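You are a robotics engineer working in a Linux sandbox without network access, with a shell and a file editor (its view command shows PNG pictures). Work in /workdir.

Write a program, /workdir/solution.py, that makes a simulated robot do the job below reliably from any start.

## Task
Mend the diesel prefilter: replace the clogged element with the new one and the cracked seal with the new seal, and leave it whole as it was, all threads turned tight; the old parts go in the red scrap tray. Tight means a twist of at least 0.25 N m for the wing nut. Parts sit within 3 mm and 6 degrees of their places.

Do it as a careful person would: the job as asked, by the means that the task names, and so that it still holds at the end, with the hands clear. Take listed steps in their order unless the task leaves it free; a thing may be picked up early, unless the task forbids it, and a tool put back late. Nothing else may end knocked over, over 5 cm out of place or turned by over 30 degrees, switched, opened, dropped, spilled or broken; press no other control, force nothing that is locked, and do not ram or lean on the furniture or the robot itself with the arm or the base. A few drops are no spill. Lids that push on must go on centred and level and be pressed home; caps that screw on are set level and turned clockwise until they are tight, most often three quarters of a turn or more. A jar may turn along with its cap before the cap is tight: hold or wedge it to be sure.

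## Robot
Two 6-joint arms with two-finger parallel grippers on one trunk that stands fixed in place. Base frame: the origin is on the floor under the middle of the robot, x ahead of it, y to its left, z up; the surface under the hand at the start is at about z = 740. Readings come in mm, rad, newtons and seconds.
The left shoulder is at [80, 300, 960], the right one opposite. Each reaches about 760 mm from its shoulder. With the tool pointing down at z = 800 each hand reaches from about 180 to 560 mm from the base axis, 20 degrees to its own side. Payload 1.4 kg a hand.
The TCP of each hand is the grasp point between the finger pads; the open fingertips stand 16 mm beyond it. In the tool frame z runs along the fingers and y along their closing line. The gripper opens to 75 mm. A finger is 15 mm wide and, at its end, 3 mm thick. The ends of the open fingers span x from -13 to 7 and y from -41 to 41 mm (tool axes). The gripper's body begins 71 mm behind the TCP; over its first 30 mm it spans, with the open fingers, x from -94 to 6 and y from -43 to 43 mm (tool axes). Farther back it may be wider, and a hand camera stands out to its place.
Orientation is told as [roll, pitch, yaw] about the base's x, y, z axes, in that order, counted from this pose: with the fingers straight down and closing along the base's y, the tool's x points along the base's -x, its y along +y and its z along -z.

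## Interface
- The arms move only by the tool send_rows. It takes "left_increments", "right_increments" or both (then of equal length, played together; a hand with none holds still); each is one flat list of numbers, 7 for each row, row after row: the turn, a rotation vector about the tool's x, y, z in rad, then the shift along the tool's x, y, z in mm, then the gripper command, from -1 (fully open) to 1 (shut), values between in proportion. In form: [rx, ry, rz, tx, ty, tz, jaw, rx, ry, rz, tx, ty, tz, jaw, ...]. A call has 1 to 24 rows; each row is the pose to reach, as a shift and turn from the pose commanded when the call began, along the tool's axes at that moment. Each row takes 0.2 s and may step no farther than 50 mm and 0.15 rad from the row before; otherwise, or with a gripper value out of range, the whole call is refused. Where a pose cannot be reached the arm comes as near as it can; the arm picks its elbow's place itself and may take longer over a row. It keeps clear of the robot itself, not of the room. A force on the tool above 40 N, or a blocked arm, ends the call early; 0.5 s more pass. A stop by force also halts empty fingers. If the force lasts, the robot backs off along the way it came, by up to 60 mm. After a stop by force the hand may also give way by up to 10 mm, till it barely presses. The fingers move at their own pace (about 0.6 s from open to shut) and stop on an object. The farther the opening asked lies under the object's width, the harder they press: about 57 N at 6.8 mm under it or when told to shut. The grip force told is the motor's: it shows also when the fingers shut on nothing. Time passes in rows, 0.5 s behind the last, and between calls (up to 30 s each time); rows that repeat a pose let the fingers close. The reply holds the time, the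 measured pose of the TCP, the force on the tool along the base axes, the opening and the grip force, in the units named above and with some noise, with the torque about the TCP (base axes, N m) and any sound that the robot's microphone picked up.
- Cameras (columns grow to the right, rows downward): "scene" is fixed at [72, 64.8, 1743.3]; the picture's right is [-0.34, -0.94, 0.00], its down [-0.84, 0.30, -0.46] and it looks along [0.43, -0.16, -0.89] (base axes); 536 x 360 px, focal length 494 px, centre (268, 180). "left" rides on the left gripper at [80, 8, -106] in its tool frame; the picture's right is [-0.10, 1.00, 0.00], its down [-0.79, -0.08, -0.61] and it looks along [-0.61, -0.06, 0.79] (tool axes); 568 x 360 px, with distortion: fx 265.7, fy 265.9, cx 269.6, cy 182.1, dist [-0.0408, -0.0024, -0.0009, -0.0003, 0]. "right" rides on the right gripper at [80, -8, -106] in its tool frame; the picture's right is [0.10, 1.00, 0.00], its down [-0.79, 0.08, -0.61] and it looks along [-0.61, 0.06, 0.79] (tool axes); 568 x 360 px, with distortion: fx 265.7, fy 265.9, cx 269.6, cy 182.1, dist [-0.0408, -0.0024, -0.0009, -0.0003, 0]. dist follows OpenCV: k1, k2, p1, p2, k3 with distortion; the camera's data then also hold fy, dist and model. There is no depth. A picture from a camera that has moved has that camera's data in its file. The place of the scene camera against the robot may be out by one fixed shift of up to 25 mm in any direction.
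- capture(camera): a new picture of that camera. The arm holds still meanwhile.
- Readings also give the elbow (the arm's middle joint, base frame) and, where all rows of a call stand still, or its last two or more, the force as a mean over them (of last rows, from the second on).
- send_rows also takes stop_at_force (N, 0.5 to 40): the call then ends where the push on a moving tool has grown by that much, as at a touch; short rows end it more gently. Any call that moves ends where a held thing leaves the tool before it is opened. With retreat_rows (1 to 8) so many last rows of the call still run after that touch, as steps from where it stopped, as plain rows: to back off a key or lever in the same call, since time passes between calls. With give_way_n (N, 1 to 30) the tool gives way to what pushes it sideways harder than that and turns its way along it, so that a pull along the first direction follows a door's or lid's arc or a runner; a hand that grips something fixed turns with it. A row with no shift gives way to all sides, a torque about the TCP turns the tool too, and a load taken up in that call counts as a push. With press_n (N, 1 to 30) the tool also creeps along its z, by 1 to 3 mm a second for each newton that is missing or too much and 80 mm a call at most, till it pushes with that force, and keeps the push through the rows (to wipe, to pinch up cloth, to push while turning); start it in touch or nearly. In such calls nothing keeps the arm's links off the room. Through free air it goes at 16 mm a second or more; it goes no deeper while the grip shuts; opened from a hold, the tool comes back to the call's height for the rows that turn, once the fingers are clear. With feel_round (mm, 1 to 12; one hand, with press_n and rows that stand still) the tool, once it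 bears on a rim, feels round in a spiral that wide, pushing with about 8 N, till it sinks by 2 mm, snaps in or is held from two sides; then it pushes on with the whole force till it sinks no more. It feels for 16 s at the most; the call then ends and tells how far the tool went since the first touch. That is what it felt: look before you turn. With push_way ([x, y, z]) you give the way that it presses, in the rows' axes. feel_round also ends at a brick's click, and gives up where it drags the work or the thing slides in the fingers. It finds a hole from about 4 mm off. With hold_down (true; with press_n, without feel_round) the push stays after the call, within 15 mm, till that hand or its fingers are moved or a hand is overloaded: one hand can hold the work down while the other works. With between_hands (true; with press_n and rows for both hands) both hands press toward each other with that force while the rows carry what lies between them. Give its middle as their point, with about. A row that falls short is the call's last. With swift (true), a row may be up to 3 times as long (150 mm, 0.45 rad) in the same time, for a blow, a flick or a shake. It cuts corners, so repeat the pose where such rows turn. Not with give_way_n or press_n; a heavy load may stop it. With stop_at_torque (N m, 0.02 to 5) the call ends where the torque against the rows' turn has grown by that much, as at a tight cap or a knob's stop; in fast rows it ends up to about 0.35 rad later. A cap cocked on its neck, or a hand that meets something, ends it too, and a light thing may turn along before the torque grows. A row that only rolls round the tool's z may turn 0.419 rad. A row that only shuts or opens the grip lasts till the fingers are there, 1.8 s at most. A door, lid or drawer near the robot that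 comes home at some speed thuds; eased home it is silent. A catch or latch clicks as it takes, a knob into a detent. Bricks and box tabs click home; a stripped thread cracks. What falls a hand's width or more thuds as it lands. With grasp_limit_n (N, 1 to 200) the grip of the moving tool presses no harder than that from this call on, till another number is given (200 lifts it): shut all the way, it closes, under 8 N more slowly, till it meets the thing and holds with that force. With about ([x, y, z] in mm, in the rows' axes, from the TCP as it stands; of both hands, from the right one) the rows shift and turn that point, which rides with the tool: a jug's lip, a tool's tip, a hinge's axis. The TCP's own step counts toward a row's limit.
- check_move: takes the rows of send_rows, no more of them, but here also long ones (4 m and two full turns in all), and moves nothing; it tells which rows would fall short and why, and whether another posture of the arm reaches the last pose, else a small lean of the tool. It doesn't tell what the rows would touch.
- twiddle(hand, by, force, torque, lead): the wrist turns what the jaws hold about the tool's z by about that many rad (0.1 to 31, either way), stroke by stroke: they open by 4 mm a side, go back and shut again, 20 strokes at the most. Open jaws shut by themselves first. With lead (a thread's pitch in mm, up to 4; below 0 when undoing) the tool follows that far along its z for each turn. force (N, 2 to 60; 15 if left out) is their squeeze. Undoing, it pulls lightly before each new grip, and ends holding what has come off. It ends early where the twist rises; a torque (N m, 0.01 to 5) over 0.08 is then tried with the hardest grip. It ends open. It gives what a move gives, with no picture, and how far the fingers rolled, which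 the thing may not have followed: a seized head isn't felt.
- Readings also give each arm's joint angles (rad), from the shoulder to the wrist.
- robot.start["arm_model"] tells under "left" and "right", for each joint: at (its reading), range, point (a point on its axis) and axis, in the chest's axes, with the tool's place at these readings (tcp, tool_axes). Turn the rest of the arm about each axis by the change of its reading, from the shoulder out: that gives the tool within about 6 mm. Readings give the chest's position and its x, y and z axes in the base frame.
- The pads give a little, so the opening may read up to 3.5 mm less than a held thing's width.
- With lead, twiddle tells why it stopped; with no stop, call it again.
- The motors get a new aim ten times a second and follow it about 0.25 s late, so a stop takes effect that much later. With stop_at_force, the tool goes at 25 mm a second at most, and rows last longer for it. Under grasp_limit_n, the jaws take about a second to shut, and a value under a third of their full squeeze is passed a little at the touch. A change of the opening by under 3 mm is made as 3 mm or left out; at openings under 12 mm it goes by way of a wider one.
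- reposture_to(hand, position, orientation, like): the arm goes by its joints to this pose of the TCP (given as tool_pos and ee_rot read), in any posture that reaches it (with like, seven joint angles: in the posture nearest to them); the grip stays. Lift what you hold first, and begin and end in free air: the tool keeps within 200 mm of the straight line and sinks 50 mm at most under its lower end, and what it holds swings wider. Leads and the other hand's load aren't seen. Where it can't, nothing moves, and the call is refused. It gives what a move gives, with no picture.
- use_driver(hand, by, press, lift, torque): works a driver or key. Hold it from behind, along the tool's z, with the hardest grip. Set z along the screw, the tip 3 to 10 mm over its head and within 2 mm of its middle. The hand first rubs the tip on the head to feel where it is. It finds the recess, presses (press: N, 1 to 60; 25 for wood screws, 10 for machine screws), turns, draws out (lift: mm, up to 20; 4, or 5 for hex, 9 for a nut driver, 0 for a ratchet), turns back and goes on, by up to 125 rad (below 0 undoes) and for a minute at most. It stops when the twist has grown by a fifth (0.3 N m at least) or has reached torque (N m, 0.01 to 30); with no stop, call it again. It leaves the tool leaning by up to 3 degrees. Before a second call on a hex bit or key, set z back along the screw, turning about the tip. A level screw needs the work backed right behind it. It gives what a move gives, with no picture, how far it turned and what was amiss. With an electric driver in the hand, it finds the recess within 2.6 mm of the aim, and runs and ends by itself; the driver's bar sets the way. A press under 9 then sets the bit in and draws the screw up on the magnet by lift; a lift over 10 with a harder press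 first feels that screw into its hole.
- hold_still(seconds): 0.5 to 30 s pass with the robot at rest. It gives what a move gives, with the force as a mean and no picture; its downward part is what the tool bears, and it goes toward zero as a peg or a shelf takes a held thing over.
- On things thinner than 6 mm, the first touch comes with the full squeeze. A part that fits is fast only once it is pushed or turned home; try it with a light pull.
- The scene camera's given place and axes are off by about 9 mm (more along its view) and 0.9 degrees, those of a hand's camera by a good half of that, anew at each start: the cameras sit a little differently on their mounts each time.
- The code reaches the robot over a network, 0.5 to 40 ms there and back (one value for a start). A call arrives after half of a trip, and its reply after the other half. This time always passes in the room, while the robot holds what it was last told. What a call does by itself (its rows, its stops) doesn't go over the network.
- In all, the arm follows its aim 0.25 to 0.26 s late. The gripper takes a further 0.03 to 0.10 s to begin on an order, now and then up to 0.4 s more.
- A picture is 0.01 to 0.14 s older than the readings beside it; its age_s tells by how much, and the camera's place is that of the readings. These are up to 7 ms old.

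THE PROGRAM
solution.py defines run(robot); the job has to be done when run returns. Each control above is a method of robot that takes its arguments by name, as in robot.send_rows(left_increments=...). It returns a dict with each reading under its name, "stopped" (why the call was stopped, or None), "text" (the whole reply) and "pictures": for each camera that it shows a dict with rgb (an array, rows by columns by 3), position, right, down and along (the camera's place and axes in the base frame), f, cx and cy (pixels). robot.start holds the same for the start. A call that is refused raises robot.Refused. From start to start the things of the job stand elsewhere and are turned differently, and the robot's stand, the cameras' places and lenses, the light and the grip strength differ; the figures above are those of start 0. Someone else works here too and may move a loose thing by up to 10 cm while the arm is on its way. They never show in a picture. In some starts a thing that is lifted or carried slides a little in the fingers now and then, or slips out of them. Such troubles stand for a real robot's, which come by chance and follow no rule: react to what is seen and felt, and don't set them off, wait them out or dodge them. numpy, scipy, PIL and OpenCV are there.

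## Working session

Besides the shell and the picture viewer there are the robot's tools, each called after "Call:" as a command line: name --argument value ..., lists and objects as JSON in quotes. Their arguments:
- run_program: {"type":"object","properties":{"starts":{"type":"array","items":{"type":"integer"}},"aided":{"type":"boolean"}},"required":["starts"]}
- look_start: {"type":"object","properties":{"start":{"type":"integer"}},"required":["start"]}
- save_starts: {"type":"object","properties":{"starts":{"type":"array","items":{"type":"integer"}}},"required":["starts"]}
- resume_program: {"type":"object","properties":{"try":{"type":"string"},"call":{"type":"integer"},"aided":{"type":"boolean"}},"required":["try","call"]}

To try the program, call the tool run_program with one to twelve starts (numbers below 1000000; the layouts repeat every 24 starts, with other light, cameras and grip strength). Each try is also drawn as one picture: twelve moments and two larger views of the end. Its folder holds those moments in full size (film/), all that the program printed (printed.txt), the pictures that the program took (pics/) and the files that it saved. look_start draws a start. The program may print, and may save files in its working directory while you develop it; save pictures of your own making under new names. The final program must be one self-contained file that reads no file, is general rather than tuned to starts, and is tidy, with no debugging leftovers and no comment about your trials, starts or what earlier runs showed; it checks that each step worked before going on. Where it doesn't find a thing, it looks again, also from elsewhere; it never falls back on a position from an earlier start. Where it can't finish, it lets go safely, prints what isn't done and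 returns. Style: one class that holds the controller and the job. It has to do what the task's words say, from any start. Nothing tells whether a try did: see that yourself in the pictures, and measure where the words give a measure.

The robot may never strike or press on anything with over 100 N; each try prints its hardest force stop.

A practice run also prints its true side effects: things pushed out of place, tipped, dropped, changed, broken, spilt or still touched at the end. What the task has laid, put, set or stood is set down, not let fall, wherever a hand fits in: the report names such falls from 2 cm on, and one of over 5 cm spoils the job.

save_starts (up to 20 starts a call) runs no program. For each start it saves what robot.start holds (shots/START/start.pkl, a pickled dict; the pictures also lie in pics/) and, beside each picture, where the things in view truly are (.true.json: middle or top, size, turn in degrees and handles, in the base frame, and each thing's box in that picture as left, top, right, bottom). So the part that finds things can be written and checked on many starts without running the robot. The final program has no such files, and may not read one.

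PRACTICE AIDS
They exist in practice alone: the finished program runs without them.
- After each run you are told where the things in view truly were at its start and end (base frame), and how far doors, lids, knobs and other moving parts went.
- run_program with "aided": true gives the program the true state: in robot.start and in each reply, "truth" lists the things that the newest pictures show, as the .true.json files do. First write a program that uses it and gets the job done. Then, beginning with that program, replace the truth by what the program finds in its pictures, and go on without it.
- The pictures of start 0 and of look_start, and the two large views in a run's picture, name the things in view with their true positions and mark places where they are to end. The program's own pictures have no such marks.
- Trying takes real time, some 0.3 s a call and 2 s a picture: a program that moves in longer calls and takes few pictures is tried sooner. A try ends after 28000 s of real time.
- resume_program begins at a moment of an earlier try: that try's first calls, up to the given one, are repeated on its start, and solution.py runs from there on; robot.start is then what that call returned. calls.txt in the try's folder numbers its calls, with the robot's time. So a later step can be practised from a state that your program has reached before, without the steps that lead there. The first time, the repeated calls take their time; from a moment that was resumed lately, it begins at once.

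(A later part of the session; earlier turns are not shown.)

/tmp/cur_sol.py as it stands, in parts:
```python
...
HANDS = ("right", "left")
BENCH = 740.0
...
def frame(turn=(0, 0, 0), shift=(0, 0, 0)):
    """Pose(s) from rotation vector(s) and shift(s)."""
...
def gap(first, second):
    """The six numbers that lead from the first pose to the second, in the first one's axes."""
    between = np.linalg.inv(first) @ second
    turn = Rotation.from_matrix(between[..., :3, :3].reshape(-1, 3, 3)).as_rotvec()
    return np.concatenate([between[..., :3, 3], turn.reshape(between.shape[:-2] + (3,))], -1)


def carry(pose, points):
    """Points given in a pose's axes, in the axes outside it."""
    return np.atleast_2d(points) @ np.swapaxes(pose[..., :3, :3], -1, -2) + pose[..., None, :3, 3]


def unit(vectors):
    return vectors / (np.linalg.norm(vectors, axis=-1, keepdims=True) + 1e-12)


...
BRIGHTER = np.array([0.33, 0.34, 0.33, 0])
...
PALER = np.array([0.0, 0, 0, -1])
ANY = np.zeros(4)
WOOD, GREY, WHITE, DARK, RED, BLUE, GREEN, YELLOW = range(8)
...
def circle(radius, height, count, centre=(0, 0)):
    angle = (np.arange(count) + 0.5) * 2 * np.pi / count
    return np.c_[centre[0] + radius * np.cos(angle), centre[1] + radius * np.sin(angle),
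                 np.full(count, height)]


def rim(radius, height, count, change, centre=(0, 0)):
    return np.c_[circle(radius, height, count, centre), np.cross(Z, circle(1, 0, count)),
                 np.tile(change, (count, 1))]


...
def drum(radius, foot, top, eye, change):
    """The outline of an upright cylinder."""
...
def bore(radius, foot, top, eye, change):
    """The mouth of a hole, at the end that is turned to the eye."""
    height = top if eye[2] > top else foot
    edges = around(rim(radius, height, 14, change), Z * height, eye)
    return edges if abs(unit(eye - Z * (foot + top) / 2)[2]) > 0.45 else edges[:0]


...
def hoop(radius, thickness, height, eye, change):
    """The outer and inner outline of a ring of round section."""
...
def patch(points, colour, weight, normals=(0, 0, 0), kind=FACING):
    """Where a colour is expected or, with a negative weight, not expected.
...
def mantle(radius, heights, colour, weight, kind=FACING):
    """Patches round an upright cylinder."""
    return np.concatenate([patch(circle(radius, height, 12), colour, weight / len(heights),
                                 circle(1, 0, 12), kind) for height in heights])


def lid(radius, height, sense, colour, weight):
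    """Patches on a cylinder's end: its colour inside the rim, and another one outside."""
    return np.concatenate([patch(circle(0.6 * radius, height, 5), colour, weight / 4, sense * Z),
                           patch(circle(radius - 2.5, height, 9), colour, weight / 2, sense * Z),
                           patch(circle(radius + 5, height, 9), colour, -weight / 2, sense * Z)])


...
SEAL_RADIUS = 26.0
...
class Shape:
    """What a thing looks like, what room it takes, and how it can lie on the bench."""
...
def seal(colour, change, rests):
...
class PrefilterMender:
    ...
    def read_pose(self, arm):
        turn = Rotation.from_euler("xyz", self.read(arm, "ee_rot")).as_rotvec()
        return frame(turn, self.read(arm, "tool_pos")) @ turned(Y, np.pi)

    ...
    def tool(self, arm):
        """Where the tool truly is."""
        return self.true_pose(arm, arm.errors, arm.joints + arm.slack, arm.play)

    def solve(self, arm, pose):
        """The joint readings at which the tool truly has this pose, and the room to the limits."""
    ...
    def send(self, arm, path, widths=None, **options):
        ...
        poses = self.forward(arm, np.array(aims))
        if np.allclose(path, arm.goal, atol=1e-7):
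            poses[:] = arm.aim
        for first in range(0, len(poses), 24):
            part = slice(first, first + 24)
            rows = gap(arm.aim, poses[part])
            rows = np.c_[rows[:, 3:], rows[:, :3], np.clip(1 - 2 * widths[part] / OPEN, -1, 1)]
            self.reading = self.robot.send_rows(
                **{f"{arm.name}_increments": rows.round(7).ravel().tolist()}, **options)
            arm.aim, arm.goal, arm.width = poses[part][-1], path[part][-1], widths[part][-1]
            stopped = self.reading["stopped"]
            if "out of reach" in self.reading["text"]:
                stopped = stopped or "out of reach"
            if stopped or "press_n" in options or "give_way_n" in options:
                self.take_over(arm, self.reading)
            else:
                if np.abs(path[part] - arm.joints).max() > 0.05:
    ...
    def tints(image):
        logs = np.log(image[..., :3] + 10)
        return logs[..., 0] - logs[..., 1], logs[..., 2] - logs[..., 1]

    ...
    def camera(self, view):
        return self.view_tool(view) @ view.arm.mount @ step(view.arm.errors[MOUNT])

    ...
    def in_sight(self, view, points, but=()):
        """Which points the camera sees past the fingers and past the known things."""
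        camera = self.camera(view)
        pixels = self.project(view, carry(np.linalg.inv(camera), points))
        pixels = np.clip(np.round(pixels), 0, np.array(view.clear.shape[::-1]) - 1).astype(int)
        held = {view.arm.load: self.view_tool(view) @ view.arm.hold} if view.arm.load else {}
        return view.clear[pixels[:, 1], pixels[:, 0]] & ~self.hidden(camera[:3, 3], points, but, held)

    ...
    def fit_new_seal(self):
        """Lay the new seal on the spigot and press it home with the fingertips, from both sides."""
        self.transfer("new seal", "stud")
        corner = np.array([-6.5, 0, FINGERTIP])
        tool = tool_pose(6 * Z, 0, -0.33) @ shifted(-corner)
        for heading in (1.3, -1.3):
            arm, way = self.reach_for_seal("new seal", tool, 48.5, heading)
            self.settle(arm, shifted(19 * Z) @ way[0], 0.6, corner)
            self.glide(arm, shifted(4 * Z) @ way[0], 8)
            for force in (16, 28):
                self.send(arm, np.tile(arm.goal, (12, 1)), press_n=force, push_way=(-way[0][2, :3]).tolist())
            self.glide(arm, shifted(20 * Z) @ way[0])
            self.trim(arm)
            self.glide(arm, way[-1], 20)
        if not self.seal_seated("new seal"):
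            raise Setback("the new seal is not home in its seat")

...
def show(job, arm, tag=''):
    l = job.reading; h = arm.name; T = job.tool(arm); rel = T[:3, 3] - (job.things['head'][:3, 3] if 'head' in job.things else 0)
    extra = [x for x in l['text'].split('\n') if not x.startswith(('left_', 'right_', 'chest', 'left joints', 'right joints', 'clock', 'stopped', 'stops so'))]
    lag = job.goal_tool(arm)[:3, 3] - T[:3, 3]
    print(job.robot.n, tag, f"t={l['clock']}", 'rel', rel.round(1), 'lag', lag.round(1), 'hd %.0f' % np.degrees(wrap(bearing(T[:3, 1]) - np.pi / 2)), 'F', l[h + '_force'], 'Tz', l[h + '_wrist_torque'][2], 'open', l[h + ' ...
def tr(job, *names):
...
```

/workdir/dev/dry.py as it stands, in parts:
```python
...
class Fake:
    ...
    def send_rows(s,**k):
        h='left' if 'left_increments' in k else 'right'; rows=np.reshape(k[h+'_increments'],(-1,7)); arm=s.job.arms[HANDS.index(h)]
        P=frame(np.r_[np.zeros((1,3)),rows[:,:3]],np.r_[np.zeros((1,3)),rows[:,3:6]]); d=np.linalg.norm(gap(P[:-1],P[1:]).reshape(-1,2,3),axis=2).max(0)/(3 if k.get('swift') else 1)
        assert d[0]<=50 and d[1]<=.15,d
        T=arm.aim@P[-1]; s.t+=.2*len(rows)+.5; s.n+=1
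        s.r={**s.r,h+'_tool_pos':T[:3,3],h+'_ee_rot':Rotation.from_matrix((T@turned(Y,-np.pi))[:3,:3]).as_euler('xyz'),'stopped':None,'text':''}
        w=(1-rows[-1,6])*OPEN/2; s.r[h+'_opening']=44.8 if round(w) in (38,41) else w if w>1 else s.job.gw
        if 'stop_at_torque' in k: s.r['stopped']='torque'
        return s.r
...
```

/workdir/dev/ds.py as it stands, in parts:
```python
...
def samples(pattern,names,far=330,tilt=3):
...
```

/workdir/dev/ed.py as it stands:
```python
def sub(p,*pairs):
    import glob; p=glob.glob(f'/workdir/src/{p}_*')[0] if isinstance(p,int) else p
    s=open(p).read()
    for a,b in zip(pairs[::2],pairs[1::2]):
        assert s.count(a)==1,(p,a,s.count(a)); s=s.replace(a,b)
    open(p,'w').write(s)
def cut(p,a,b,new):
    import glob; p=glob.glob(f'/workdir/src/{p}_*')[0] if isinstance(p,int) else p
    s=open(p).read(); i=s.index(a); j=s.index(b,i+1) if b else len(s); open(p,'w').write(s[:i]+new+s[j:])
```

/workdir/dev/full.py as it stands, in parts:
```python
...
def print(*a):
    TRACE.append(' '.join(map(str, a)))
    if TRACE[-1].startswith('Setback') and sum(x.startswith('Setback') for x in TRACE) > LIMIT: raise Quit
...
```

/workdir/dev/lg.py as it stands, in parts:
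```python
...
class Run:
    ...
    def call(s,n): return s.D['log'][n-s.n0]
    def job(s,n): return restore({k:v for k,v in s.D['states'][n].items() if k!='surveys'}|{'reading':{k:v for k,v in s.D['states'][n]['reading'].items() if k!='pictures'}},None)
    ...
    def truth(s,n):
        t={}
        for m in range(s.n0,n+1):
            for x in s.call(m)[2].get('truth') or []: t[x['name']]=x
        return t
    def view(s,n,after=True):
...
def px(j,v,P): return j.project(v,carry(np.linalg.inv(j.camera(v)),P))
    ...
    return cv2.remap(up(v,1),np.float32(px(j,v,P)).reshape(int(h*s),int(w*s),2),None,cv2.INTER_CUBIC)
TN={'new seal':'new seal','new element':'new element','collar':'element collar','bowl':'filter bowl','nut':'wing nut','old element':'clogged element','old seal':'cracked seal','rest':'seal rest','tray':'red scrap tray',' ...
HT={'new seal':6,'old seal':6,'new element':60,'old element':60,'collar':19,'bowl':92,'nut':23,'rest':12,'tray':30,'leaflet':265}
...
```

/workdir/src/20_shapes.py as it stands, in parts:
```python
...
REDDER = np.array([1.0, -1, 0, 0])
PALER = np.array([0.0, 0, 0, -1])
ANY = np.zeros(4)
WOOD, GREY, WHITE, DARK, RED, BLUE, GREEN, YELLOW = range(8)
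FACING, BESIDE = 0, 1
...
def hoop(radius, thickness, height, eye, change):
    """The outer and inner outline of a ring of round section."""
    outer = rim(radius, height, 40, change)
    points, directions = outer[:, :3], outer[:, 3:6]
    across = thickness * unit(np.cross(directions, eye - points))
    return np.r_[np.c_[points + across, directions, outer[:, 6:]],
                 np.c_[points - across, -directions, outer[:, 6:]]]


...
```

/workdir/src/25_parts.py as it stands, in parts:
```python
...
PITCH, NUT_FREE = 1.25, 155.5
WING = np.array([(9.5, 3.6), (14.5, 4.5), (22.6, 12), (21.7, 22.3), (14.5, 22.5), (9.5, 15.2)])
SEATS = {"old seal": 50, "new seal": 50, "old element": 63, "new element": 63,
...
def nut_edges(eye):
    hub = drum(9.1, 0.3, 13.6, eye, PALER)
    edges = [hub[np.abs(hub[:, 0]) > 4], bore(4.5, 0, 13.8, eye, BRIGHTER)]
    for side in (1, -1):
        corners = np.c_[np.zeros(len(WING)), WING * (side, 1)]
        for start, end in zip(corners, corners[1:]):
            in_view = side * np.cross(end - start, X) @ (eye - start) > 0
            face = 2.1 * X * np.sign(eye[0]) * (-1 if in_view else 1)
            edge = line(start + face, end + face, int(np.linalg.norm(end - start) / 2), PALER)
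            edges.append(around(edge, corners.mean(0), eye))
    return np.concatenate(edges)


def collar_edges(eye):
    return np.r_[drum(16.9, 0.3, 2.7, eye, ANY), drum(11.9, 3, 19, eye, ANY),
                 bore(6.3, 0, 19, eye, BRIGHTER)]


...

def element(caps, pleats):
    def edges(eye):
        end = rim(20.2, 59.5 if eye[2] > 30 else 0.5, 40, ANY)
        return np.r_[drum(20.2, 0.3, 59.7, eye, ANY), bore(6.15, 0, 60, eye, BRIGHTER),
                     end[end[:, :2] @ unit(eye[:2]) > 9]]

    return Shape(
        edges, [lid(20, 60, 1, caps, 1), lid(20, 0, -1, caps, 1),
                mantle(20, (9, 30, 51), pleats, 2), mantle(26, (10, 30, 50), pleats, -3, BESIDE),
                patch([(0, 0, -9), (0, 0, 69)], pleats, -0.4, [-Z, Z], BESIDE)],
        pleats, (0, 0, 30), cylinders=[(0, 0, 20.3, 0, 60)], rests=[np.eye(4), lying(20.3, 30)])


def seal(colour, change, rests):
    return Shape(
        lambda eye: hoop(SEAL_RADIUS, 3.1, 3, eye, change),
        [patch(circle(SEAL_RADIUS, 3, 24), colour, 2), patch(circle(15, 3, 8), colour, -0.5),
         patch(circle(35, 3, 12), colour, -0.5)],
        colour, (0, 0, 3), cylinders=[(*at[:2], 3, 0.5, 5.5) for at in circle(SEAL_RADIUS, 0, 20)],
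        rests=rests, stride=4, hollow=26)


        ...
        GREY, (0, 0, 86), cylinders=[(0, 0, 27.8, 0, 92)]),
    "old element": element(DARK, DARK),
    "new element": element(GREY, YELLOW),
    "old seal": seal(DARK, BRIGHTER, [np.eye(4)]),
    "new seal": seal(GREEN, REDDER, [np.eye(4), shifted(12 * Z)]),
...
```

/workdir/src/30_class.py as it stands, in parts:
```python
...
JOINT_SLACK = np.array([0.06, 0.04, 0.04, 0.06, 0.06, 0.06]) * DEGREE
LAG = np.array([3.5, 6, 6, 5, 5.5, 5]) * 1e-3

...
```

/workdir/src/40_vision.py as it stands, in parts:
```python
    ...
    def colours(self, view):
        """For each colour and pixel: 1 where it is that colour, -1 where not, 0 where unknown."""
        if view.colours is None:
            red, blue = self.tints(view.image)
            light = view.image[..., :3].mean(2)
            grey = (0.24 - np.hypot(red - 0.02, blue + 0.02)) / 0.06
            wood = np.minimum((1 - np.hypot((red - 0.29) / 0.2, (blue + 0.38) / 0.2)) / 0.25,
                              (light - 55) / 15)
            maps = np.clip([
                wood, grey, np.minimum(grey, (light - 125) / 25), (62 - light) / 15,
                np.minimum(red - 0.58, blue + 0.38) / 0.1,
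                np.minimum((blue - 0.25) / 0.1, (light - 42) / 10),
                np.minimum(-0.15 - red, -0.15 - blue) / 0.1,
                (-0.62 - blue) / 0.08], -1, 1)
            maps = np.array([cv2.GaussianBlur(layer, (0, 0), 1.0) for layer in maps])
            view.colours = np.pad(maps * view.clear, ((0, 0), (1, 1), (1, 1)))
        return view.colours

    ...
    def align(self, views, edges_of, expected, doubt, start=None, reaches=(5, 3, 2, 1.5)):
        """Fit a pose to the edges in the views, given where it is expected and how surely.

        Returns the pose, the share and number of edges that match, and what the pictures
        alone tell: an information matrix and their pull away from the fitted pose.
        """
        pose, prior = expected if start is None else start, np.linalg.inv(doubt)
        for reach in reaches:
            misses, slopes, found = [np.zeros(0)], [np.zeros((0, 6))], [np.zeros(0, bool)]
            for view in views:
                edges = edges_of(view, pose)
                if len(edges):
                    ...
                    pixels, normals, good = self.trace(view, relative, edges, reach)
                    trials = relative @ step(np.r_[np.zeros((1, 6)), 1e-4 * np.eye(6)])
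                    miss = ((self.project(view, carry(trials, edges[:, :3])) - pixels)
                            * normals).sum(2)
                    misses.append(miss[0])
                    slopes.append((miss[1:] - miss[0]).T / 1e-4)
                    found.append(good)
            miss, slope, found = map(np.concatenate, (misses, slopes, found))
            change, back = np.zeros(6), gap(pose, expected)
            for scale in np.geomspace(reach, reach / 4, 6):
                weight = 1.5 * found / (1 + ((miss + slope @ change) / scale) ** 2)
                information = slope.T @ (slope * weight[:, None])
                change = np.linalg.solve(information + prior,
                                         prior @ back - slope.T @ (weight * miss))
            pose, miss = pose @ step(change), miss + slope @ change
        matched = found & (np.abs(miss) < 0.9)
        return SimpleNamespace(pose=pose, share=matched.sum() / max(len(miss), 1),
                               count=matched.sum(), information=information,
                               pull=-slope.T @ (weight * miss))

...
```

View /tmp/m.png

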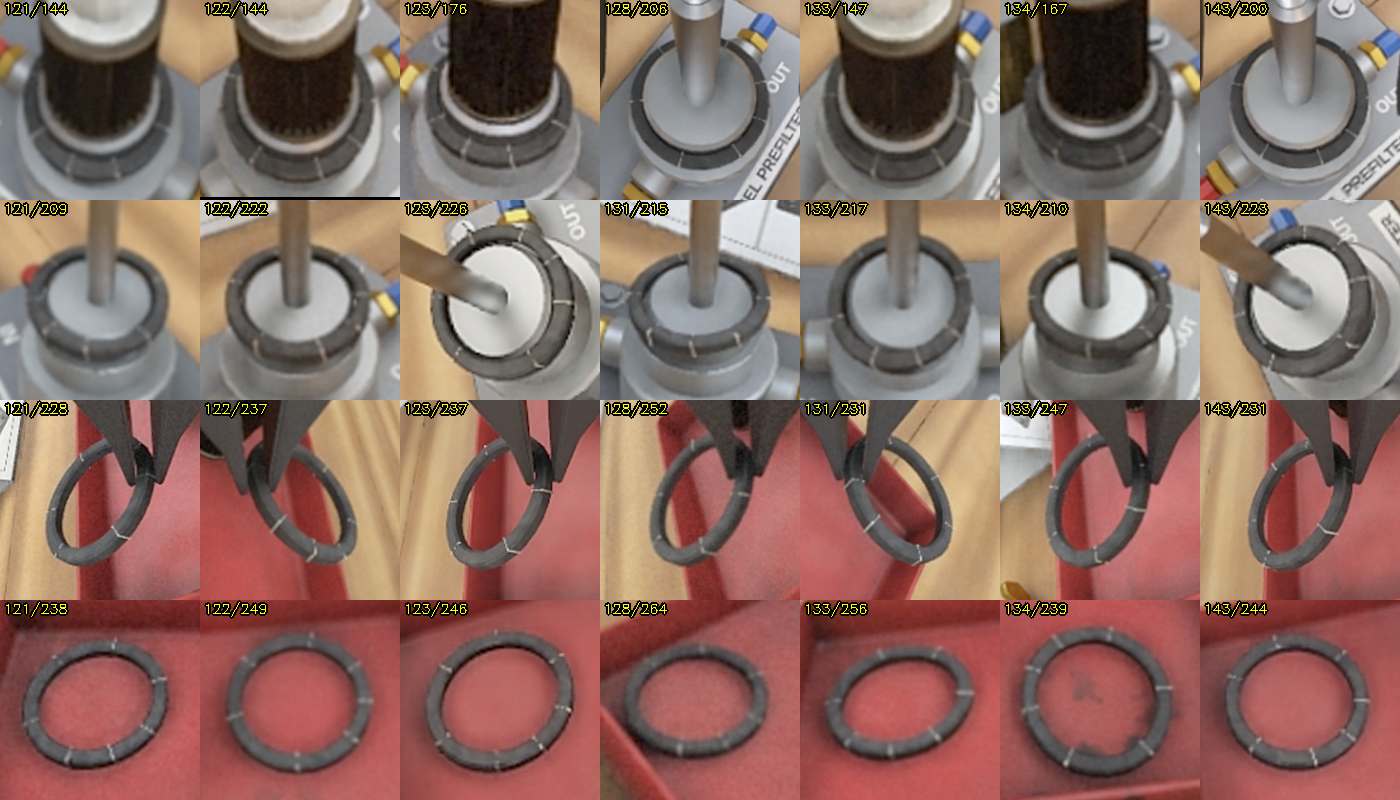

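```bash
cd /workdir && cat > dev/t.py <<'E'
from ds import *
import collections
C=collections.defaultdict(list)
def col(s,pts,key,but):
    W=carry(s.P,pts); ok=s.j.in_sight(s.v,W,but); 
    if ok.sum()<3: return
    uv=px(s.j,s.v,W[ok]).round().astype(int); c=s.v.image[uv[:,1],uv[:,0],:3]; r,b=s.j.tints(c); C[key].append([*np.median(c,0),np.median(r),np.median(b)])
for s in samples('041*',['old seal','old element','collar'],330,6):
    eye=carry(np.linalg.inv(s.P),s.j.camera(s.v)[:3,3])[0]
    if s.name=='old seal':
        col(s,circle(26,3,24),('seal',s.sit),[s.name]); col(s,circle(15,3 if s.sit!='stud' else 63.5-s.P[2,3]+BENCH,12),('inside',s.sit),[s.name])
    elif s.name=='collar':
        col(s,circle(9,19,12),('collar top',s.sit),[s.name]); p=circle(14.5,3,24); col(s,p[p[:,:2]@unit(eye[:2])>0],('flange',s.sit),[s.name])
    else:
        p=circle(19,25,24); col(s,p[p[:,:2]@unit(eye[:2])>10],('pleats',s.sit),[s.name]); col(s,circle(18.3,60,12),('cap',s.sit),[s.name])
for k in sorted(C): x=np.array(C[k]); print(k,len(x),'R',np.percentile(x[:,0],[0,10,50,90,100]).round(),'red',np.percentile(x[:,3],[3,50,97]),'blue',np.percentile(x[:,4],[3,50,97]))
E
python3 dev/t.py
```

```text
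('cap', 'hand') 8 R [ 48.  58.  72.  99. 118.] red [0.06 0.12 0.15] blue [-0.2  -0.19 -0.09]
('cap', 'stud') 30 R [ 71.  72.  82. 110. 116.] red [0.11 0.14 0.16] blue [-0.24 -0.2  -0.16]
('cap', 'tray') 57 R [ 73.  77.  92. 116. 155.] red [0.08 0.13 0.17] blue [-0.19 -0.16 -0.13]
('collar top', 'bench') 43 R [169. 201. 227. 246. 256.] red [-0.05 -0.02  0.01] blue [-0.03  0.02  0.07]
('collar top', 'hand') 15 R [ 65.  72.  87. 122. 140.] red [-0.02  0.02  0.05] blue [-0.09 -0.04 -0.  ]
('collar top', 'stud') 27 R [190. 196. 205. 221. 240.] red [-0.03  0.01  0.03] blue [-0.04 -0.01  0.02]
('flange', 'bench') 43 R [121. 141. 178. 196. 219.] red [-0.03 -0.    0.04] blue [-0.07 -0.01  0.01]
('flange', 'hand') 15 R [135. 143. 168. 186. 201.] red [-0.03  0.01  0.18] blue [-0.26 -0.03  0.01]
('flange', 'stud') 27 R [151. 166. 187. 201. 223.] red [-0.03  0.01  0.04] blue [-0.07 -0.02  0.01]
('inside', 'hand') 7 R [ 93. 101. 119. 129. 132.] red [0.65 0.97 1.14] blue [-0.08 -0.05 -0.02]
('inside', 'stud') 29 R [105. 114. 139. 198. 222.] red [-0.05 -0.02  0.01] blue [-0.02  0.01  0.04]
('inside', 'tray') 20 R [133. 142. 151. 162. 168.] red [0.7  0.81 0.9 ] blue [-0.04 -0.02  0.02]
('pleats', 'hand') 8 R [12. 14. 16. 19. 21.] red [0.2  0.25 0.29] blue [-0.22 -0.18 -0.12]
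('pleats', 'stud') 25 R [11. 12. 15. 19. 22.] red [0.18 0.24 0.3 ] blue [-0.23 -0.17 -0.12]
('pleats', 'tray') 56 R [ 8. 10. 12. 16. 72.] red [0.15 0.23 0.39] blue [-0.15 -0.08 -0.02]
('seal', 'hand') 7 R [41. 43. 52. 57. 57.] red [0.02 0.05 0.12] blue [-0.04 -0.02  0.01]
('seal', 'stud') 54 R [35. 43. 51. 63. 75.] red [-0.01  0.03  0.06] blue [-0.07 -0.02  0.02]
('seal', 'tray') 20 R [37. 44. 58. 65. 66.] red [0.02 0.06 0.2 ] blue [-0.02  0.01  0.04]
```

```bash
cd /workdir && python3 - <<'E'
import sys; sys.path.insert(0,'dev')
from ed import *
sub(20,"WOOD, GREY, WHITE, DARK, RED, BLUE, GREEN, YELLOW = range(8)","WOOD, GREY, WHITE, CHARCOAL, BLACK, RED, BLUE, GREEN, YELLOW = range(9)",
"PALER = np","MORE_RED = np.array([1.0, 0, 0, 0])\nPALER = np",
'''    """The outer and inner outline of a ring of round section."""
    outer = rim(radius, height, 40, change)
    points, directions = outer[:, :3], outer[:, 3:6]
    across = thickness * unit(np.cross(directions, eye - points))
''','''    """The outer and inner outline of a ring whose section is a rounded square."""
    outer = rim(radius, height, 40, change)
    points, directions = outer[:, :3], outer[:, 3:6]
    across = unit(np.cross(directions, eye - points))
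    across *= thickness * (1 + 0.45 * across[:, 2:] ** 2 * (1 - across[:, 2:] ** 2))
''')
sub(40,"wood, grey, np.minimum(grey, (light - 125) / 25), (62 - light) / 15,","wood, grey, np.minimum(grey, (light - 125) / 25),\n                np.minimum(grey, (30 - np.abs(light - 55)) / 12), (36 - view.image[..., 0]) / 10,")
sub(25,'''def element(caps, pleats):
    def edges(eye):
        end = rim(20.2, 59.5 if eye[2] > 30 else 0.5, 40, ANY)
        return np.r_[drum(20.2, 0.3, 59.7, eye, ANY), bore(6.15, 0, 60, eye, BRIGHTER),
                     end[end[:, :2] @ unit(eye[:2]) > 9]]

    return Shape(
        edges, [lid(20, 60, 1, caps, 1), lid(20, 0, -1, caps, 1),
                mantle(20, (9, 30, 51), pleats, 2),''','''def element_edges(eye):
    caps, pleats = (drum(radius, 0.3, 59.7, eye, ANY) for radius in (20.3, 19.85))
    end = rim(20.25, 59.5 if eye[2] > 30 else 0.5, 40, ANY)
    return np.r_[caps[caps[:, 5] == 0], pleats[pleats[:, 5] != 0], bore(6.4, 0, 60, eye, BRIGHTER),
                 end[end[:, :2] @ unit(eye[:2]) > 9]]


def element(pleats, caps):
    return Shape(
        element_edges,
        [*caps, mantle(20, (9, 30, 51), pleats, 2),''',
'''
                patch([(0, 0, -9), (0, 0, 69)]''','''
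         patch([(0, 0, -9), (0, 0, 69)]''',
'''element(DARK, DARK),''','''element(BLACK, [
        patch(circle(14, 60, 8), BLACK, -1, Z), patch(circle(2, 60, 3), BLACK, 0.4, Z),
        patch(circle(14, 0, 8), BLACK, -1, -Z), patch(circle(2, 0, 3), BLACK, 0.4, -Z)]),''',
"element(GREY, YELLOW),","element(YELLOW, [lid(20, 60, 1, GREY, 1), lid(20, 0, -1, GREY, 1)]),",
"seal(DARK, BRIGHTER,","seal(CHARCOAL, MORE_RED,","hoop(SEAL_RADIUS, 3.1,","hoop(SEAL_RADIUS, 3,",
"drum(16.9, 0.3, 2.7, eye, ANY), drum(11.9, 3,","drum(16.95, 0.9, 2.7, eye, ANY), drum(11.6, 3,",
"drum(9.1, 0.3, 13.6, eye, PALER)","drum(8.85, 0.6, 13.8, eye, PALER)","bore(4.5, 0, 13.8","bore(4.4, 0, 13.8",
"[(9.5, 3.6), (14.5, 4.5), (22.6, 12), (21.7, 22.3), (14.5, 22.5), (9.5, 15.2)]","[(9.5, 3.6), (14.5, 4.6), (22.4, 12), (21.5, 22.3), (14.7, 22.4), (9.5, 14.8)]")
sub(40,'''            change, back = np.zeros(6), gap(pose, expected)
            for scale in np.geomspace(reach, reach / 4, 6):
                weight = 1.5 * found / (1 + ((miss + slope @ change) / scale) ** 2)
                information = slope.T @ (slope * weight[:, None])
                change = np.linalg.solve(information + prior,
                                         prior @ back - slope.T @ (weight * miss))
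''','''            change, back = np.zeros(6), gap(pose, expected)
            for scale in np.geomspace(reach, reach / 4, 6):
                weight = 1.5 * found / (1 + ((miss + slope @ change) / scale) ** 2)
                weighted = (slope - weight @ slope / (weight.sum() + BLOOM ** -2)).T * weight
                information = weighted @ slope
                change = np.linalg.solve(information + prior, prior @ back - weighted @ miss)
''',"pull=-slope.T @ (weight * miss))","pull=-weighted @ miss)",
'''        Returns the pose, the share''','''        All outlines may look wider or narrower together, by about BLOOM pixels.
        Returns the pose, the share''')
sub(30,"LAG = np","BLOOM = 0.4\nLAG = np")
E
python3 dev/v5.py '041*' 'new element' 'old element' collar nut 'new seal' 'old seal' 2>&1 | grep -E "depth|seal"; for r in 122 131; do sed -n '/fit_new_seal$/,/new element stud/p' runs/041_start$r/trace.txt | cut -c1-200; done
```

```text
new seal inner bench far n 360 found 0.94 [-0.73 -0.29  0.02]
new seal inner bench near n 371 found 1.00 [-0.14  0.05  0.21]
new seal inner bench side n 326 found 0.99 [-0.27 -0.06  0.15]
new seal inner hand far n 339 found 0.99 [-0.13  0.01  0.14]
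new seal inner hand near n 350 found 1.00 [0.01 0.09 0.18]
new seal inner hand side n 278 found 0.99 [-0.17  0.03  0.17]
new seal inner seat near n 103 found 1.00 [-0.32  0.16  0.26]
new seal inner seat side n 64 found 0.86 [-1.34 -0.83  0.08]
new seal inner stud near n 67 found 1.00 [-0.22 -0.07  0.11]
new seal inner stud side n 64 found 1.00 [-0.82 -0.52 -0.11]
new seal outer bench far n 351 found 1.00 [-0.49 -0.19 -0.03]
new seal outer bench near n 362 found 0.99 [-0.29  0.01  0.3 ]
new seal outer bench side n 328 found 1.00 [-0.32 -0.13 -0.01]
new seal outer hand far n 345 found 1.00 [0.01 0.13 0.26]
new seal outer hand near n 409 found 1.00 [0.14 0.29 0.41]
new seal outer hand side n 360 found 0.99 [-0.19 -0.04  0.09]
new seal outer seat near n 101 found 1.00 [-0.13  0.18  0.27]
new seal outer seat side n 64 found 1.00 [-0.13  0.05  0.2 ]
new seal outer stud near n 66 found 1.00 [-0.09  0.04  0.25]
old seal inner seat near n 184 found 0.68 [0.29 0.7  1.1 ]
old seal inner seat side n 133 found 1.00 [-0.68 -0.18  0.46]
old seal inner stud near n 92 found 0.79 [0.34 0.6  1.52]
old seal inner stud side n 91 found 0.78 [0.34 1.34 1.96]
old seal outer seat far n 65 found 1.00 [0.11 0.22 0.34]
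old seal outer seat near n 203 found 0.91 [0.07 0.23 0.38]
old seal outer seat side n 210 found 1.00 [-0.18  0.14  0.32]
old seal outer stud far n 65 found 0.98 [-0.33  0.19  0.44]
old seal outer stud near n 92 found 0.87 [0.07 0.44 1.  ]
old seal outer stud side n 96 found 0.98 [-0.09  0.1   0.35]
collar bench  21 depth% [-0.2  0.4  1.3  2.3  2.7]
collar bench bad 1 depth% [0.4 0.4 0.4 0.4 0.4]
collar hand  14 depth% [-1.3 -0.1  0.4  2.   4.3]
collar hand bad 1 depth% [0.3 0.3 0.3 0.3 0.3]
collar stud  16 depth% [-0.2  0.1  0.4  0.8  1.5]
new element bench  29 depth% [-0.7  0.2  2.1  3.   4.7]
new element hand  6 depth% [-0.4  1.2  2.6  3.   3.1]
new element stud  3 depth% [-0.5 -0.5 -0.3 -0.3 -0.2]
new seal bench  28 depth% [-0.3  0.1  0.3  0.6  1.3]
new seal hand  43 depth% [-3.1 -1.2 -0.6  0.1  1.1]
new seal stud  13 depth% [-2.2 -1.5 -0.5 -0.3  0.6]
nut bench  29 depth% [-2.6 -1.4 -0.9 -0.2  0.8]
nut hand  13 depth% [-1.1 -1.  -0.4  0.7  1.4]
nut hand bad 1 depth% [0.2 0.2 0.2 0.2 0.2]
nut stud  99 depth% [-1.4 -0.   0.5  1.1  2.1]
old element hand  8 depth% [-1.7 -0.4  0.   0.7  1.3]
old element stud  17 depth% [-1.4 -0.1  0.1  0.3  0.8]
old element tray  38 depth% [-1.1 -0.8 -0.3  0.5  3.5]
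old seal hand  1 depth% [-1.6 -1.6 -1.6 -1.6 -1.6]
old seal stud  23 depth% [-0.8 -0.5  0.3  0.7  1.6]
old seal stud bad 1 depth% [0.5 0.5 0.5 0.5 0.5]
old seal tray  2 depth% [0.3 0.3 0.3 0.4 0.4]
249 t392 == STEP fit_new_seal
252 t399 measure new seal True [0.99 0.88 70] at [  37.9 -229.9   15.4] lean 0 err [ 1.9 -0.9  0.4] tilt 0
252 t399 PICK new seal left grip 3 cost 4.9
255 t405 measure new seal True [0.93 0.92 65] at [  35.7 -229.5   15.4] lean 0 err [-0.3 -0.5  0.4] tilt 0
261 t412 picked 7.3
264 t417 load new seal [0.82 0.84 49] change 8.1 12 open 7.3 at [ -2.4   1.5 186.1] lean 12 err [-2.4  1.5  3.1] tilt 11
267 t419 load new seal [0.84 0.90 54] change 0.1 0 open 7.3 at [ -1.5   0.5 176.7] lean 0 err [-2.5  1.5  3.2] tilt 2
270 t422 load new seal [0.71 0.86 44] change 0.1 0 open 7.3 at [-0.3 -0.5 73.6] lean 0 err [-2.3  1.5  3.6] tilt 2
272 t424 let go new seal off [ 0.2 -0.4  3.4] F [-3.   1.7  2.4]
279 t433 onstud new seal True [0.90 0.98 59] at [ 2.1 -1.9 61.4] lean 8 err [ 1.1 -0.9 -1.1] tilt 8
293 t454 !! stopped in row 6 (left hand): the force on the tool passed its limit at 46 N (th @ persist/fit_new_seal/glide
310 t485 onstud new seal True [0.83 0.94 58] at [-1.   0.8 58.9] lean 6 err [-1.   0.8  2.4] tilt 7
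Setback: the new seal is not home in its seat
313 t488 onstud new seal True [0.77 0.95 56] at [ 0.1  0.1 57.4] lean 6 err [0.1 0.1 0.9] tilt 7
340 t535 onstud new seal True [0.60 0.96 50] at [ 0.5 -0.7 54.1] lean 1 err [ 0.5 -0.7  1.1] tilt 0
340 t535 == STEP transfer new element stud
243 t371 == STEP fit_new_seal
247 t378 measure new seal True [1.00 1.00 80] at [  -8.7 -224.4   15.5] lean 0 err [ 1.3 -0.4  0.5] tilt 0
247 t378 PICK new seal right grip 3 cost 4.7
250 t383 measure new seal True [0.93 0.86 64] at [  -8.5 -225.7   15.9] lean 0 err [ 1.5 -1.7  0.9] tilt 0
257 t388 settle FAILED [ 0.81 -0.62 -1.85]
260 t392 picked 7.8
263 t396 load new seal [0.78 0.84 47] change 2.2 4 open 7.8 at [  1.9  -2.5 180.1] lean 4 err [-0.1 -0.5  1.6] tilt 5
266 t400 load new seal [0.68 0.75 36] change 0.3 1 open 7.8 at [-0.5 -0.9 73. ] lean 1 err [-0.5  0.1  1. ] tilt 0
269 t402 let go new seal off [ 1.5 -0.6 -0.7] F [ 1.2 -0.6  2.4]
276 t410 onstud new seal True [0.91 0.95 58] at [ 1.5  1.5 62.7] lean 5 err [0.5 0.5 0.2] tilt 6
304 t457 onstud new seal True [0.89 0.86 62] at [-0.8 -0.6 60.8] lean 12 err [-0.8 -0.6  3.3] tilt 10
Setback: the new seal is not home in its seat
307 t460 onstud new seal True [0.85 0.91 60] at [-0.2 -0.3 59.3] lean 10 err [-0.2 -0.3  1.8] tilt 10
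339 t511 onstud new seal True [0.58 0.92 48] at [-0.1 -0.4 55. ] lean 0 err [-0.1 -0.4  2. ] tilt 0
339 t511 == STEP transfer new element stud
```

```bash
cd /workdir && cat > dev/calls.py <<'E'
# calls.py RUN from to [thing]
from lg import *
R=Run(sys.argv[1]); fc=R.truth(R.n0).get('filter bowl',{}).get('centre')
for n in range(int(sys.argv[2]),int(sys.argv[3])+1):
    name,k,o=R.call(n); j=R.job(n)
    if name=='capture': print(n,'capture'); continue
    h='left' if 'left_increments' in k else 'right'; a=j.arms[HANDS.index(h)]; H=j.things['head'][:3,3]; T=j.tool(a)
    p=j.job if 0 else R.job(n-1).arms[HANDS.index(h)]; r=np.reshape(k[h+'_increments'],(-1,7)); A=p.aim@frame(r[-1,:3],r[-1,3:6])
    t=[x for x in o.get('truth') or [] if len(sys.argv)>4 and x['name']==TN[sys.argv[4]]]
    print(n,h[0],len(r),*[f'{x[:7]}={v}' for x,v in k.items() if 'incr' not in x and x!='push_way'],'tcp',(T[:3,3]-H).round(1),'aim-is',(A-j.read_pose(a))[:3,3].round(1),'F',o[h+'_force'],'op',o[h+'_opening'],(o['stopped'] or '')[:50],*[f"| {np.subtract(x['centre'],[*fc[:2],740])} t{x['tilt']}" for x in t])
E
python3 dev/calls.py 041_start122 281 310 'new seal'; python3 dev/calls.py 041_start131 279 339 'new seal'
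```

```text
281 l 8 tcp [ 0.8 -0.5 99.1] aim-is [-1.8  0.4 -4.6] F [0.7, 0.4, 0.4] op 48.1  | [ 1. -1. 62.] t8
282 l 1 tcp [ 0.7 -0.5 99.3] aim-is [-1.7  0.5 -4.7] F [0.0, 0.0, 1.8] op 48.1  | [ 1. -1. 62.] t8
283 capture
284 l 1 tcp [-1.3  0.3 92.4] aim-is [-0.7 -0.6 -4.5] F [4.5, -1.4, 1.9] op 48.1  | [ 1. -1. 62.] t8
285 l 1 tcp [ 0.1 -0.3 93.3] aim-is [-0.1 -2.3  0.1] F [6.1, -2.2, -1.6] op 48.1  | [ 1. -1. 62.] t8
286 l 1 tcp [-1.  -0.8 92.9] aim-is [ 0.4 -0.3  1.2] F [-1.0, 0.3, -0.7] op 48.1  | [ 1. -1. 62.] t8
287 l 1 tcp [ 0.4 -1.3 92.9] aim-is [ 0.5  0.6 -0.5] F [-0.3, -1.0, 0.7] op 48.1  | [ 1. -1. 62.] t8
288 l 1 tcp [-0.8 -1.  93. ] aim-is [-0.1  1.2 -0.6] F [2.6, -1.2, -0.6] op 48.1  | [ 1. -1. 62.] t8
289 l 2 tcp [-0.5 -1.7 85.3] aim-is [ -1.8   0.8 -12.4] F [-1.1, 0.9, 3.5] op 48.1  | [ 0. -1. 62.] t8
290 l 12 press_n=16 tcp [  0.  -12.1  77.2] aim-is [-3.2 10.1 -4.6] F [-0.8, 3.0, 10.3] op 48.1  | [ 0. -1. 61.] t17
291 l 12 press_n=28 tcp [ -1.6 -24.   70.2] aim-is [ 1.3 11.7  6.8] F [-4.4, 7.3, 24.3] op 48.5  | [ 0. -1. 61.] t17
292 l 2 tcp [ -1.3 -18.3  69.9] aim-is [ 2.5 18.3 26.2] F [5.8, 6.5, 8.5] op 50.0  | [-1. -1. 61.] t17
293 l 7 tcp [  7.4 -11.2  77.9] aim-is [ -7.3  10.9 124. ] F [-0.4, 2.9, 1.8] op 58.6 stopped in row 6 (left hand): the force on the too | [-2. -1. 61.] t19
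294 l 24 tcp [-57.5   8.6 176.8] aim-is [6.8 2.8 1.9] F [8.7, -4.9, 2.2] op 48.5  | [-2. -1. 61.] t19
295 l 20 tcp [ -5.7  -2.2 192.3] aim-is [6.4 2.1 5.6] F [-4.8, 3.9, -1.9] op 48.5  | [-2. -1. 61.] t19
296 l 1 tcp [ -1.7  -0.6 198.6] aim-is [2.5 1.5 1.1] F [-7.3, 7.9, -2.5] op 48.5  | [-2. -1. 61.] t19
297 l 1 tcp [  1.2  -0.6 200. ] aim-is [1.  1.4 0.9] F [2.4, -1.9, -0.1] op 48.5  | [-2. -1. 61.] t19
298 l 8 tcp [  0.7  -1.  100.6] aim-is [-1.   3.  -6.3] F [0.7, -1.5, 1.9] op 48.5  | [-2. -1. 61.] t19
299 l 1 tcp [  0.7  -1.  100.8] aim-is [-1.   2.4 -5.8] F [0.5, -0.5, 1.1] op 48.5  | [-2. -1. 61.] t19
300 capture
301 l 1 tcp [ 0.5 -0.1 92.2] aim-is [-0.2  2.5 -4.1] F [2.9, -3.4, 0.1] op 48.5  | [-2. -1. 61.] t19
302 l 1 tcp [ 0.7  0.5 92.9] aim-is [-0.   1.1 -0.1] F [0.4, 0.7, 0.2] op 48.5  | [-2. -1. 61.] t19
303 l 2 tcp [ 1.2  0.4 86.3] aim-is [ -2.2   0.8 -13.5] F [-5.8, 5.0, 4.3] op 48.5  | [-2. -1. 61.] t18
304 l 12 press_n=16 tcp [ 5.8  2.3 78.9] aim-is [-5.6  0.8 -6.1] F [-3.9, 0.3, 13.5] op 48.5  | [ 0.  0. 60.] t4
305 l 12 press_n=28 tcp [ 9.1  6.  70.4] aim-is [-3.3 -3.6  8.4] F [-9.2, 0.7, 23.4] op 49.4  | [ 0.  0. 56.] t8
306 l 2 tcp [ 8.9  5.9 71.5] aim-is [-7.7 -6.9 24.8] F [-3.3, -4.5, 13.5] op 49.4  | [ 0.  0. 56.] t7
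307 l 7 tcp [  3.1   4.7 150. ] aim-is [-1.4 -2.6 52.7] F [-1.9, 0.7, -1.4] op 48.5  | [ 0.  0. 56.] t7
308 l 17 tcp [-52.   32.5 182.5] aim-is [ 2.2 -2.4  6. ] F [7.0, -3.8, 1.7] op 74.5  | [ 0.  0. 56.] t7
309 l 1 tcp [-51.5  34.4 181.8] aim-is [ 1.7 -4.3  6.8] F [2.3, -0.5, 0.0] op 74.5  | [ 0.  0. 56.] t7
310 capture
279 r 1 tcp [-0.6 -0.1 96.7] aim-is [-1.1 -0.2 -2.8] F [0.2, 0.9, 0.5] op 49.0  | [ 1.  1. 62.] t6
280 capture
281 r 1 tcp [ 0.4 -1.  91.2] aim-is [-1.2  0.1 -2.9] F [2.9, 1.6, 1.4] op 49.0  | [ 1.  1. 62.] t6
282 r 2 tcp [ 0.4 -2.3 85.3] aim-is [ -1.1   0.1 -12.2] F [2.1, 3.0, 4.3] op 49.0  | [ 1.  1. 63.] t4
283 r 12 press_n=16 tcp [ 0.2 -2.4 81.4] aim-is [-0.5 -0.1 -8.2] F [-6.8, 0.3, 15.4] op 49.3  | [ 1.  0. 63.] t4
284 r 12 press_n=28 tcp [ 12.6 -12.2  67.5] aim-is [-11.1  10.8  14.1] F [-11.1, -1.4, 21.7] op 49.3  | [ 0.  0. 58.] t10
285 r 2 tcp [ 9.5 -7.5 71. ] aim-is [-9.3  8.5 23.5] F [4.1, 4.1, 11.9] op 49.6  | [ 0.  0. 58.] t10
286 r 7 tcp [ -2.9  -3.5 153.6] aim-is [ 1.9  2.4 47.7] F [-3.5, -3.2, -3.7] op 49.0  | [ 0.  0. 58.] t10
287 r 24 tcp [-41.1  -7.6 187.9] aim-is [-0.9  4.   3.2] F [-5.6, -0.7, -1.2] op 49.0  | [ 0.  0. 58.] t10
288 r 9 tcp [  1.9  -0.9 194.7] aim-is [-2.2  3.8  4. ] F [-11.3, 0.1, -3.2] op 49.0  | [ 0.  0. 58.] t10
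289 r 1 tcp [  0.   -1.3 193.7] aim-is [-0.2  1.7  4.8] F [5.1, -0.6, -0.2] op 49.0  | [ 0.  0. 58.] t10
290 r 1 tcp [ -1.2   1.6 198.5] aim-is [0.6 0.2 0.9] F [-0.5, 0.2, -0.8] op 49.0  | [ 0.  0. 58.] t10
291 r 8 tcp [ -1.2   2.1 102.2] aim-is [-0.7  0.1 -7.3] F [-0.3, -0.4, 1.4] op 49.0  | [ 0.  0. 58.] t10
292 r 1 tcp [ -1.3   2.  102.4] aim-is [-1.4  1.2 -5.4] F [-0.1, -0.4, 0.6] op 49.0  | [ 0.  0. 58.] t10
293 capture
294 r 1 tcp [-1.4  1.  91.2] aim-is [-0.3 -0.7 -3.5] F [-2.4, -0.3, 1.7] op 49.0  | [ 0.  0. 58.] t10
295 r 1 tcp [ 0.9  1.3 90. ] aim-is [-0.3 -0.7  0.3] F [7.2, 0.3, -0.4] op 49.0  | [ 0.  0. 58.] t10
296 r 1 tcp [-0.2  1.3 91.5] aim-is [-1.1 -1.4 -1.5] F [-0.3, -0.5, -0.4] op 49.0  | [ 0.  0. 58.] t10
297 r 2 tcp [ 1.8  2.1 81.5] aim-is [-0.6 -0.1 -5.4] F [-8.4, -1.0, 0.9] op 48.7  | [ 0.  0. 58.] t10
298 r 12 press_n=16 tcp [ 2.3  4.2 77. ] aim-is [-1.3 -0.7 -0.8] F [-0.2, -4.5, 13.7] op 49.3  | [ 0.  0. 58.] t10
299 r 12 press_n=28 tcp [ 2.8  4.  72.5] aim-is [0.  0.6 4.9] F [-8.9, -9.6, 24.9] op 49.6  | [ 0.  0. 58.] t10
300 r 2 tcp [ 1.5  5.2 70.5] aim-is [-3.9 -6.1 22.1] F [2.2, -4.7, 17.1] op 50.2  | [ 0.  0. 58.] t10
301 r 7 tcp [ -2.6   6.8 142.6] aim-is [ 1.2 -6.1 58.5] F [3.8, 1.0, -2.2] op 49.0  | [ 0.  0. 58.] t10
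302 r 18 tcp [-45.  -36.8 188.9] aim-is [ 0.4 -3.1  0.4] F [9.6, 0.1, 2.2] op 75.0  | [ 0.  0. 58.] t10
303 r 1 tcp [-45.5 -36.9 188.5] aim-is [ 0.9 -3.1  0.9] F [2.8, 0.0, 0.9] op 75.0  | [ 0.  0. 58.] t10
304 capture
305 r 8 tcp [-61.3   5.1 188.9] aim-is [-0.1  0.7 -2.2] F [-1.4, -0.1, -1.7] op 75.0  | [ 0.  0. 58.] t10
306 r 1 tcp [-61.7   6.  188.8] aim-is [ 0.3 -0.2 -2.1] F [-0.8, -0.1, 0.8] op 75.0  | [ 0.  0. 58.] t10
307 capture
308 r 21 tcp [  1.5  -0.7 200. ] aim-is [-0.7  0.7 -2.3] F [-9.9, -5.8, -2.1] op 48.0  | [ 0.  0. 58.] t10
309 r 8 tcp [-0.9 -1.3 98.2] aim-is [-0.5  1.1 -4. ] F [2.4, 1.4, 0.8] op 48.0  | [ 0.  0. 58.] t10
310 r 1 tcp [-1.  -1.3 98.2] aim-is [-0.9  1.  -4. ] F [-0.1, -0.4, -0.1] op 48.0  | [ 0.  0. 58.] t10
311 capture
312 r 1 tcp [-0.1 -1.7 92.9] aim-is [ 1.1  1.1 -2.8] F [-0.9, -1.4, 0.0] op 48.0  | [ 0.  0. 58.] t10
313 r 1 tcp [ 2.5 -0.2 94.9] aim-is [-1.8  1.6 -2.6] F [5.7, 3.6, -1.4] op 48.0  | [ 0.  0. 58.] t10
314 r 1 tcp [ 0.1 -0.9 95.1] aim-is [-0.6 -0.6 -0.9] F [-0.8, 0.2, -0.1] op 48.0  | [ 0.  0. 58.] t10
315 r 3 tcp [ 0.1 -0.5 83.2] aim-is [-1.2 -0.7 -9.5] F [-1.1, -0.6, 3.3] op 48.0  | [ 0.  0. 58.] t10
316 r 12 press_n=16 tcp [ 2.9 -1.2 74. ] aim-is [-3.6  0.1 -0.3] F [-6.9, -1.5, 13.8] op 48.4  | [ 0.  0. 56.] t7
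317 r 12 press_n=28 tcp [ 3.5 -1.7 68.1] aim-is [0.  0.5 6.3] F [-13.2, 0.2, 23.2] op 48.7  | [ 0.  0. 53.] t1
318 r 2 tcp [ 4.  -2.4 69.5] aim-is [-4.8  2.5 24.6] F [-1.4, 5.7, 17.0] op 48.7  | [ 0.  0. 53.] t0
319 r 7 tcp [  4.7  -8.6 147.5] aim-is [-4.1  6.7 54.8] F [-8.0, -4.2, -1.5] op 48.0  | [ 0.  0. 53.] t0
320 r 24 tcp [-43.2  -7.3 187.4] aim-is [ 0.6 -1.8 -1.3] F [-7.3, -3.0, -1.7] op 48.0  | [ 0.  0. 53.] t0
321 r 10 tcp [ -1.4   3.9 199.2] aim-is [ 1.  -1.7 -0.8] F [-11.9, 0.0, -3.3] op 48.0  | [ 0.  0. 53.] t0
322 r 1 tcp [  0.5   2.1 198.1] aim-is [ 0.4 -1.4 -1.3] F [6.5, 0.7, 1.4] op 48.0  | [ 0.  0. 53.] t0
323 r 8 tcp [-1.1  0.4 97.5] aim-is [ 0.1 -0.6 -2.9] F [1.8, 0.4, 1.9] op 48.0  | [ 0.  0. 53.] t0
324 r 1 tcp [-1.3  0.4 97.5] aim-is [ 0.1 -0.6 -3.1] F [0.2, 0.5, 0.2] op 48.0  | [ 0.  0. 53.] t0
325 capture
326 r 1 tcp [-1.9  1.  90.3] aim-is [ 0.3 -1.6 -2.5] F [0.6, -0.3, 3.5] op 48.0  | [ 0.  0. 53.] t0
327 r 1 tcp [ 0.3  0.8 88.8] aim-is [0.1 0.6 0.5] F [5.0, -0.8, -0.5] op 48.0  | [ 0.  0. 53.] t0
328 r 1 tcp [-0.9  2.1 89.2] aim-is [-0.4 -1.9 -0. ] F [7.2, 0.5, -1.2] op 48.0  | [ 0.  0. 53.] t0
329 r 1 tcp [ 0.5  0.7 89.7] aim-is [-0.7  0.6 -1.7] F [-9.8, 0.5, 0.0] op 48.0  | [ 0.  0. 53.] t0
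330 r 1 tcp [ 0.7  1.  90.2] aim-is [-2.3  0.2 -0.3] F [1.0, 0.8, 0.1] op 48.0  | [ 0.  0. 53.] t0
331 r 1 tcp [-0.1  0.8 90.4] aim-is [-1.4 -0.1 -0.1] F [0.4, 0.7, -0.5] op 48.0  | [ 0.  0. 53.] t0
332 r 2 tcp [-1.9  1.  77. ] aim-is [ 0.7 -1.9 -3.9] F [-8.9, -0.7, 1.6] op 48.0  | [ 0.  0. 53.] t0
333 r 12 press_n=16 tcp [-0.7  2.1 70.8] aim-is [-0.7 -1.4  2.2] F [-3.3, -4.1, 13.0] op 48.0  | [ 0.  0. 53.] t0
334 r 12 press_n=28 tcp [ 1.1  4.4 67.1] aim-is [-1.4 -1.9  3.8] F [-9.5, -9.0, 24.8] op 48.0  | [ 0.  0. 53.] t0
335 r 2 tcp [ 0.6  4.7 69.3] aim-is [ 0.5 -5.3 26.4] F [4.6, -4.3, 15.5] op 48.4  | [ 0.  0. 53.] t0
336 r 7 tcp [ -1.2   6.1 144.9] aim-is [-0.1 -5.1 57.3] F [10.4, 2.5, 0.1] op 48.0  | [ 0.  0. 53.] t0
337 r 15 tcp [-60.7 -20.  183.6] aim-is [ 2.7 -0.7  2.8] F [5.7, 1.3, 1.1] op 75.0  | [ 0.  0. 53.] t0
338 r 1 tcp [-60.8 -19.8 183.4] aim-is [ 2.8 -0.9  3.1] F [1.7, 1.0, 1.2] op 75.0  | [ 0.  0. 53.] t0
339 capture
```

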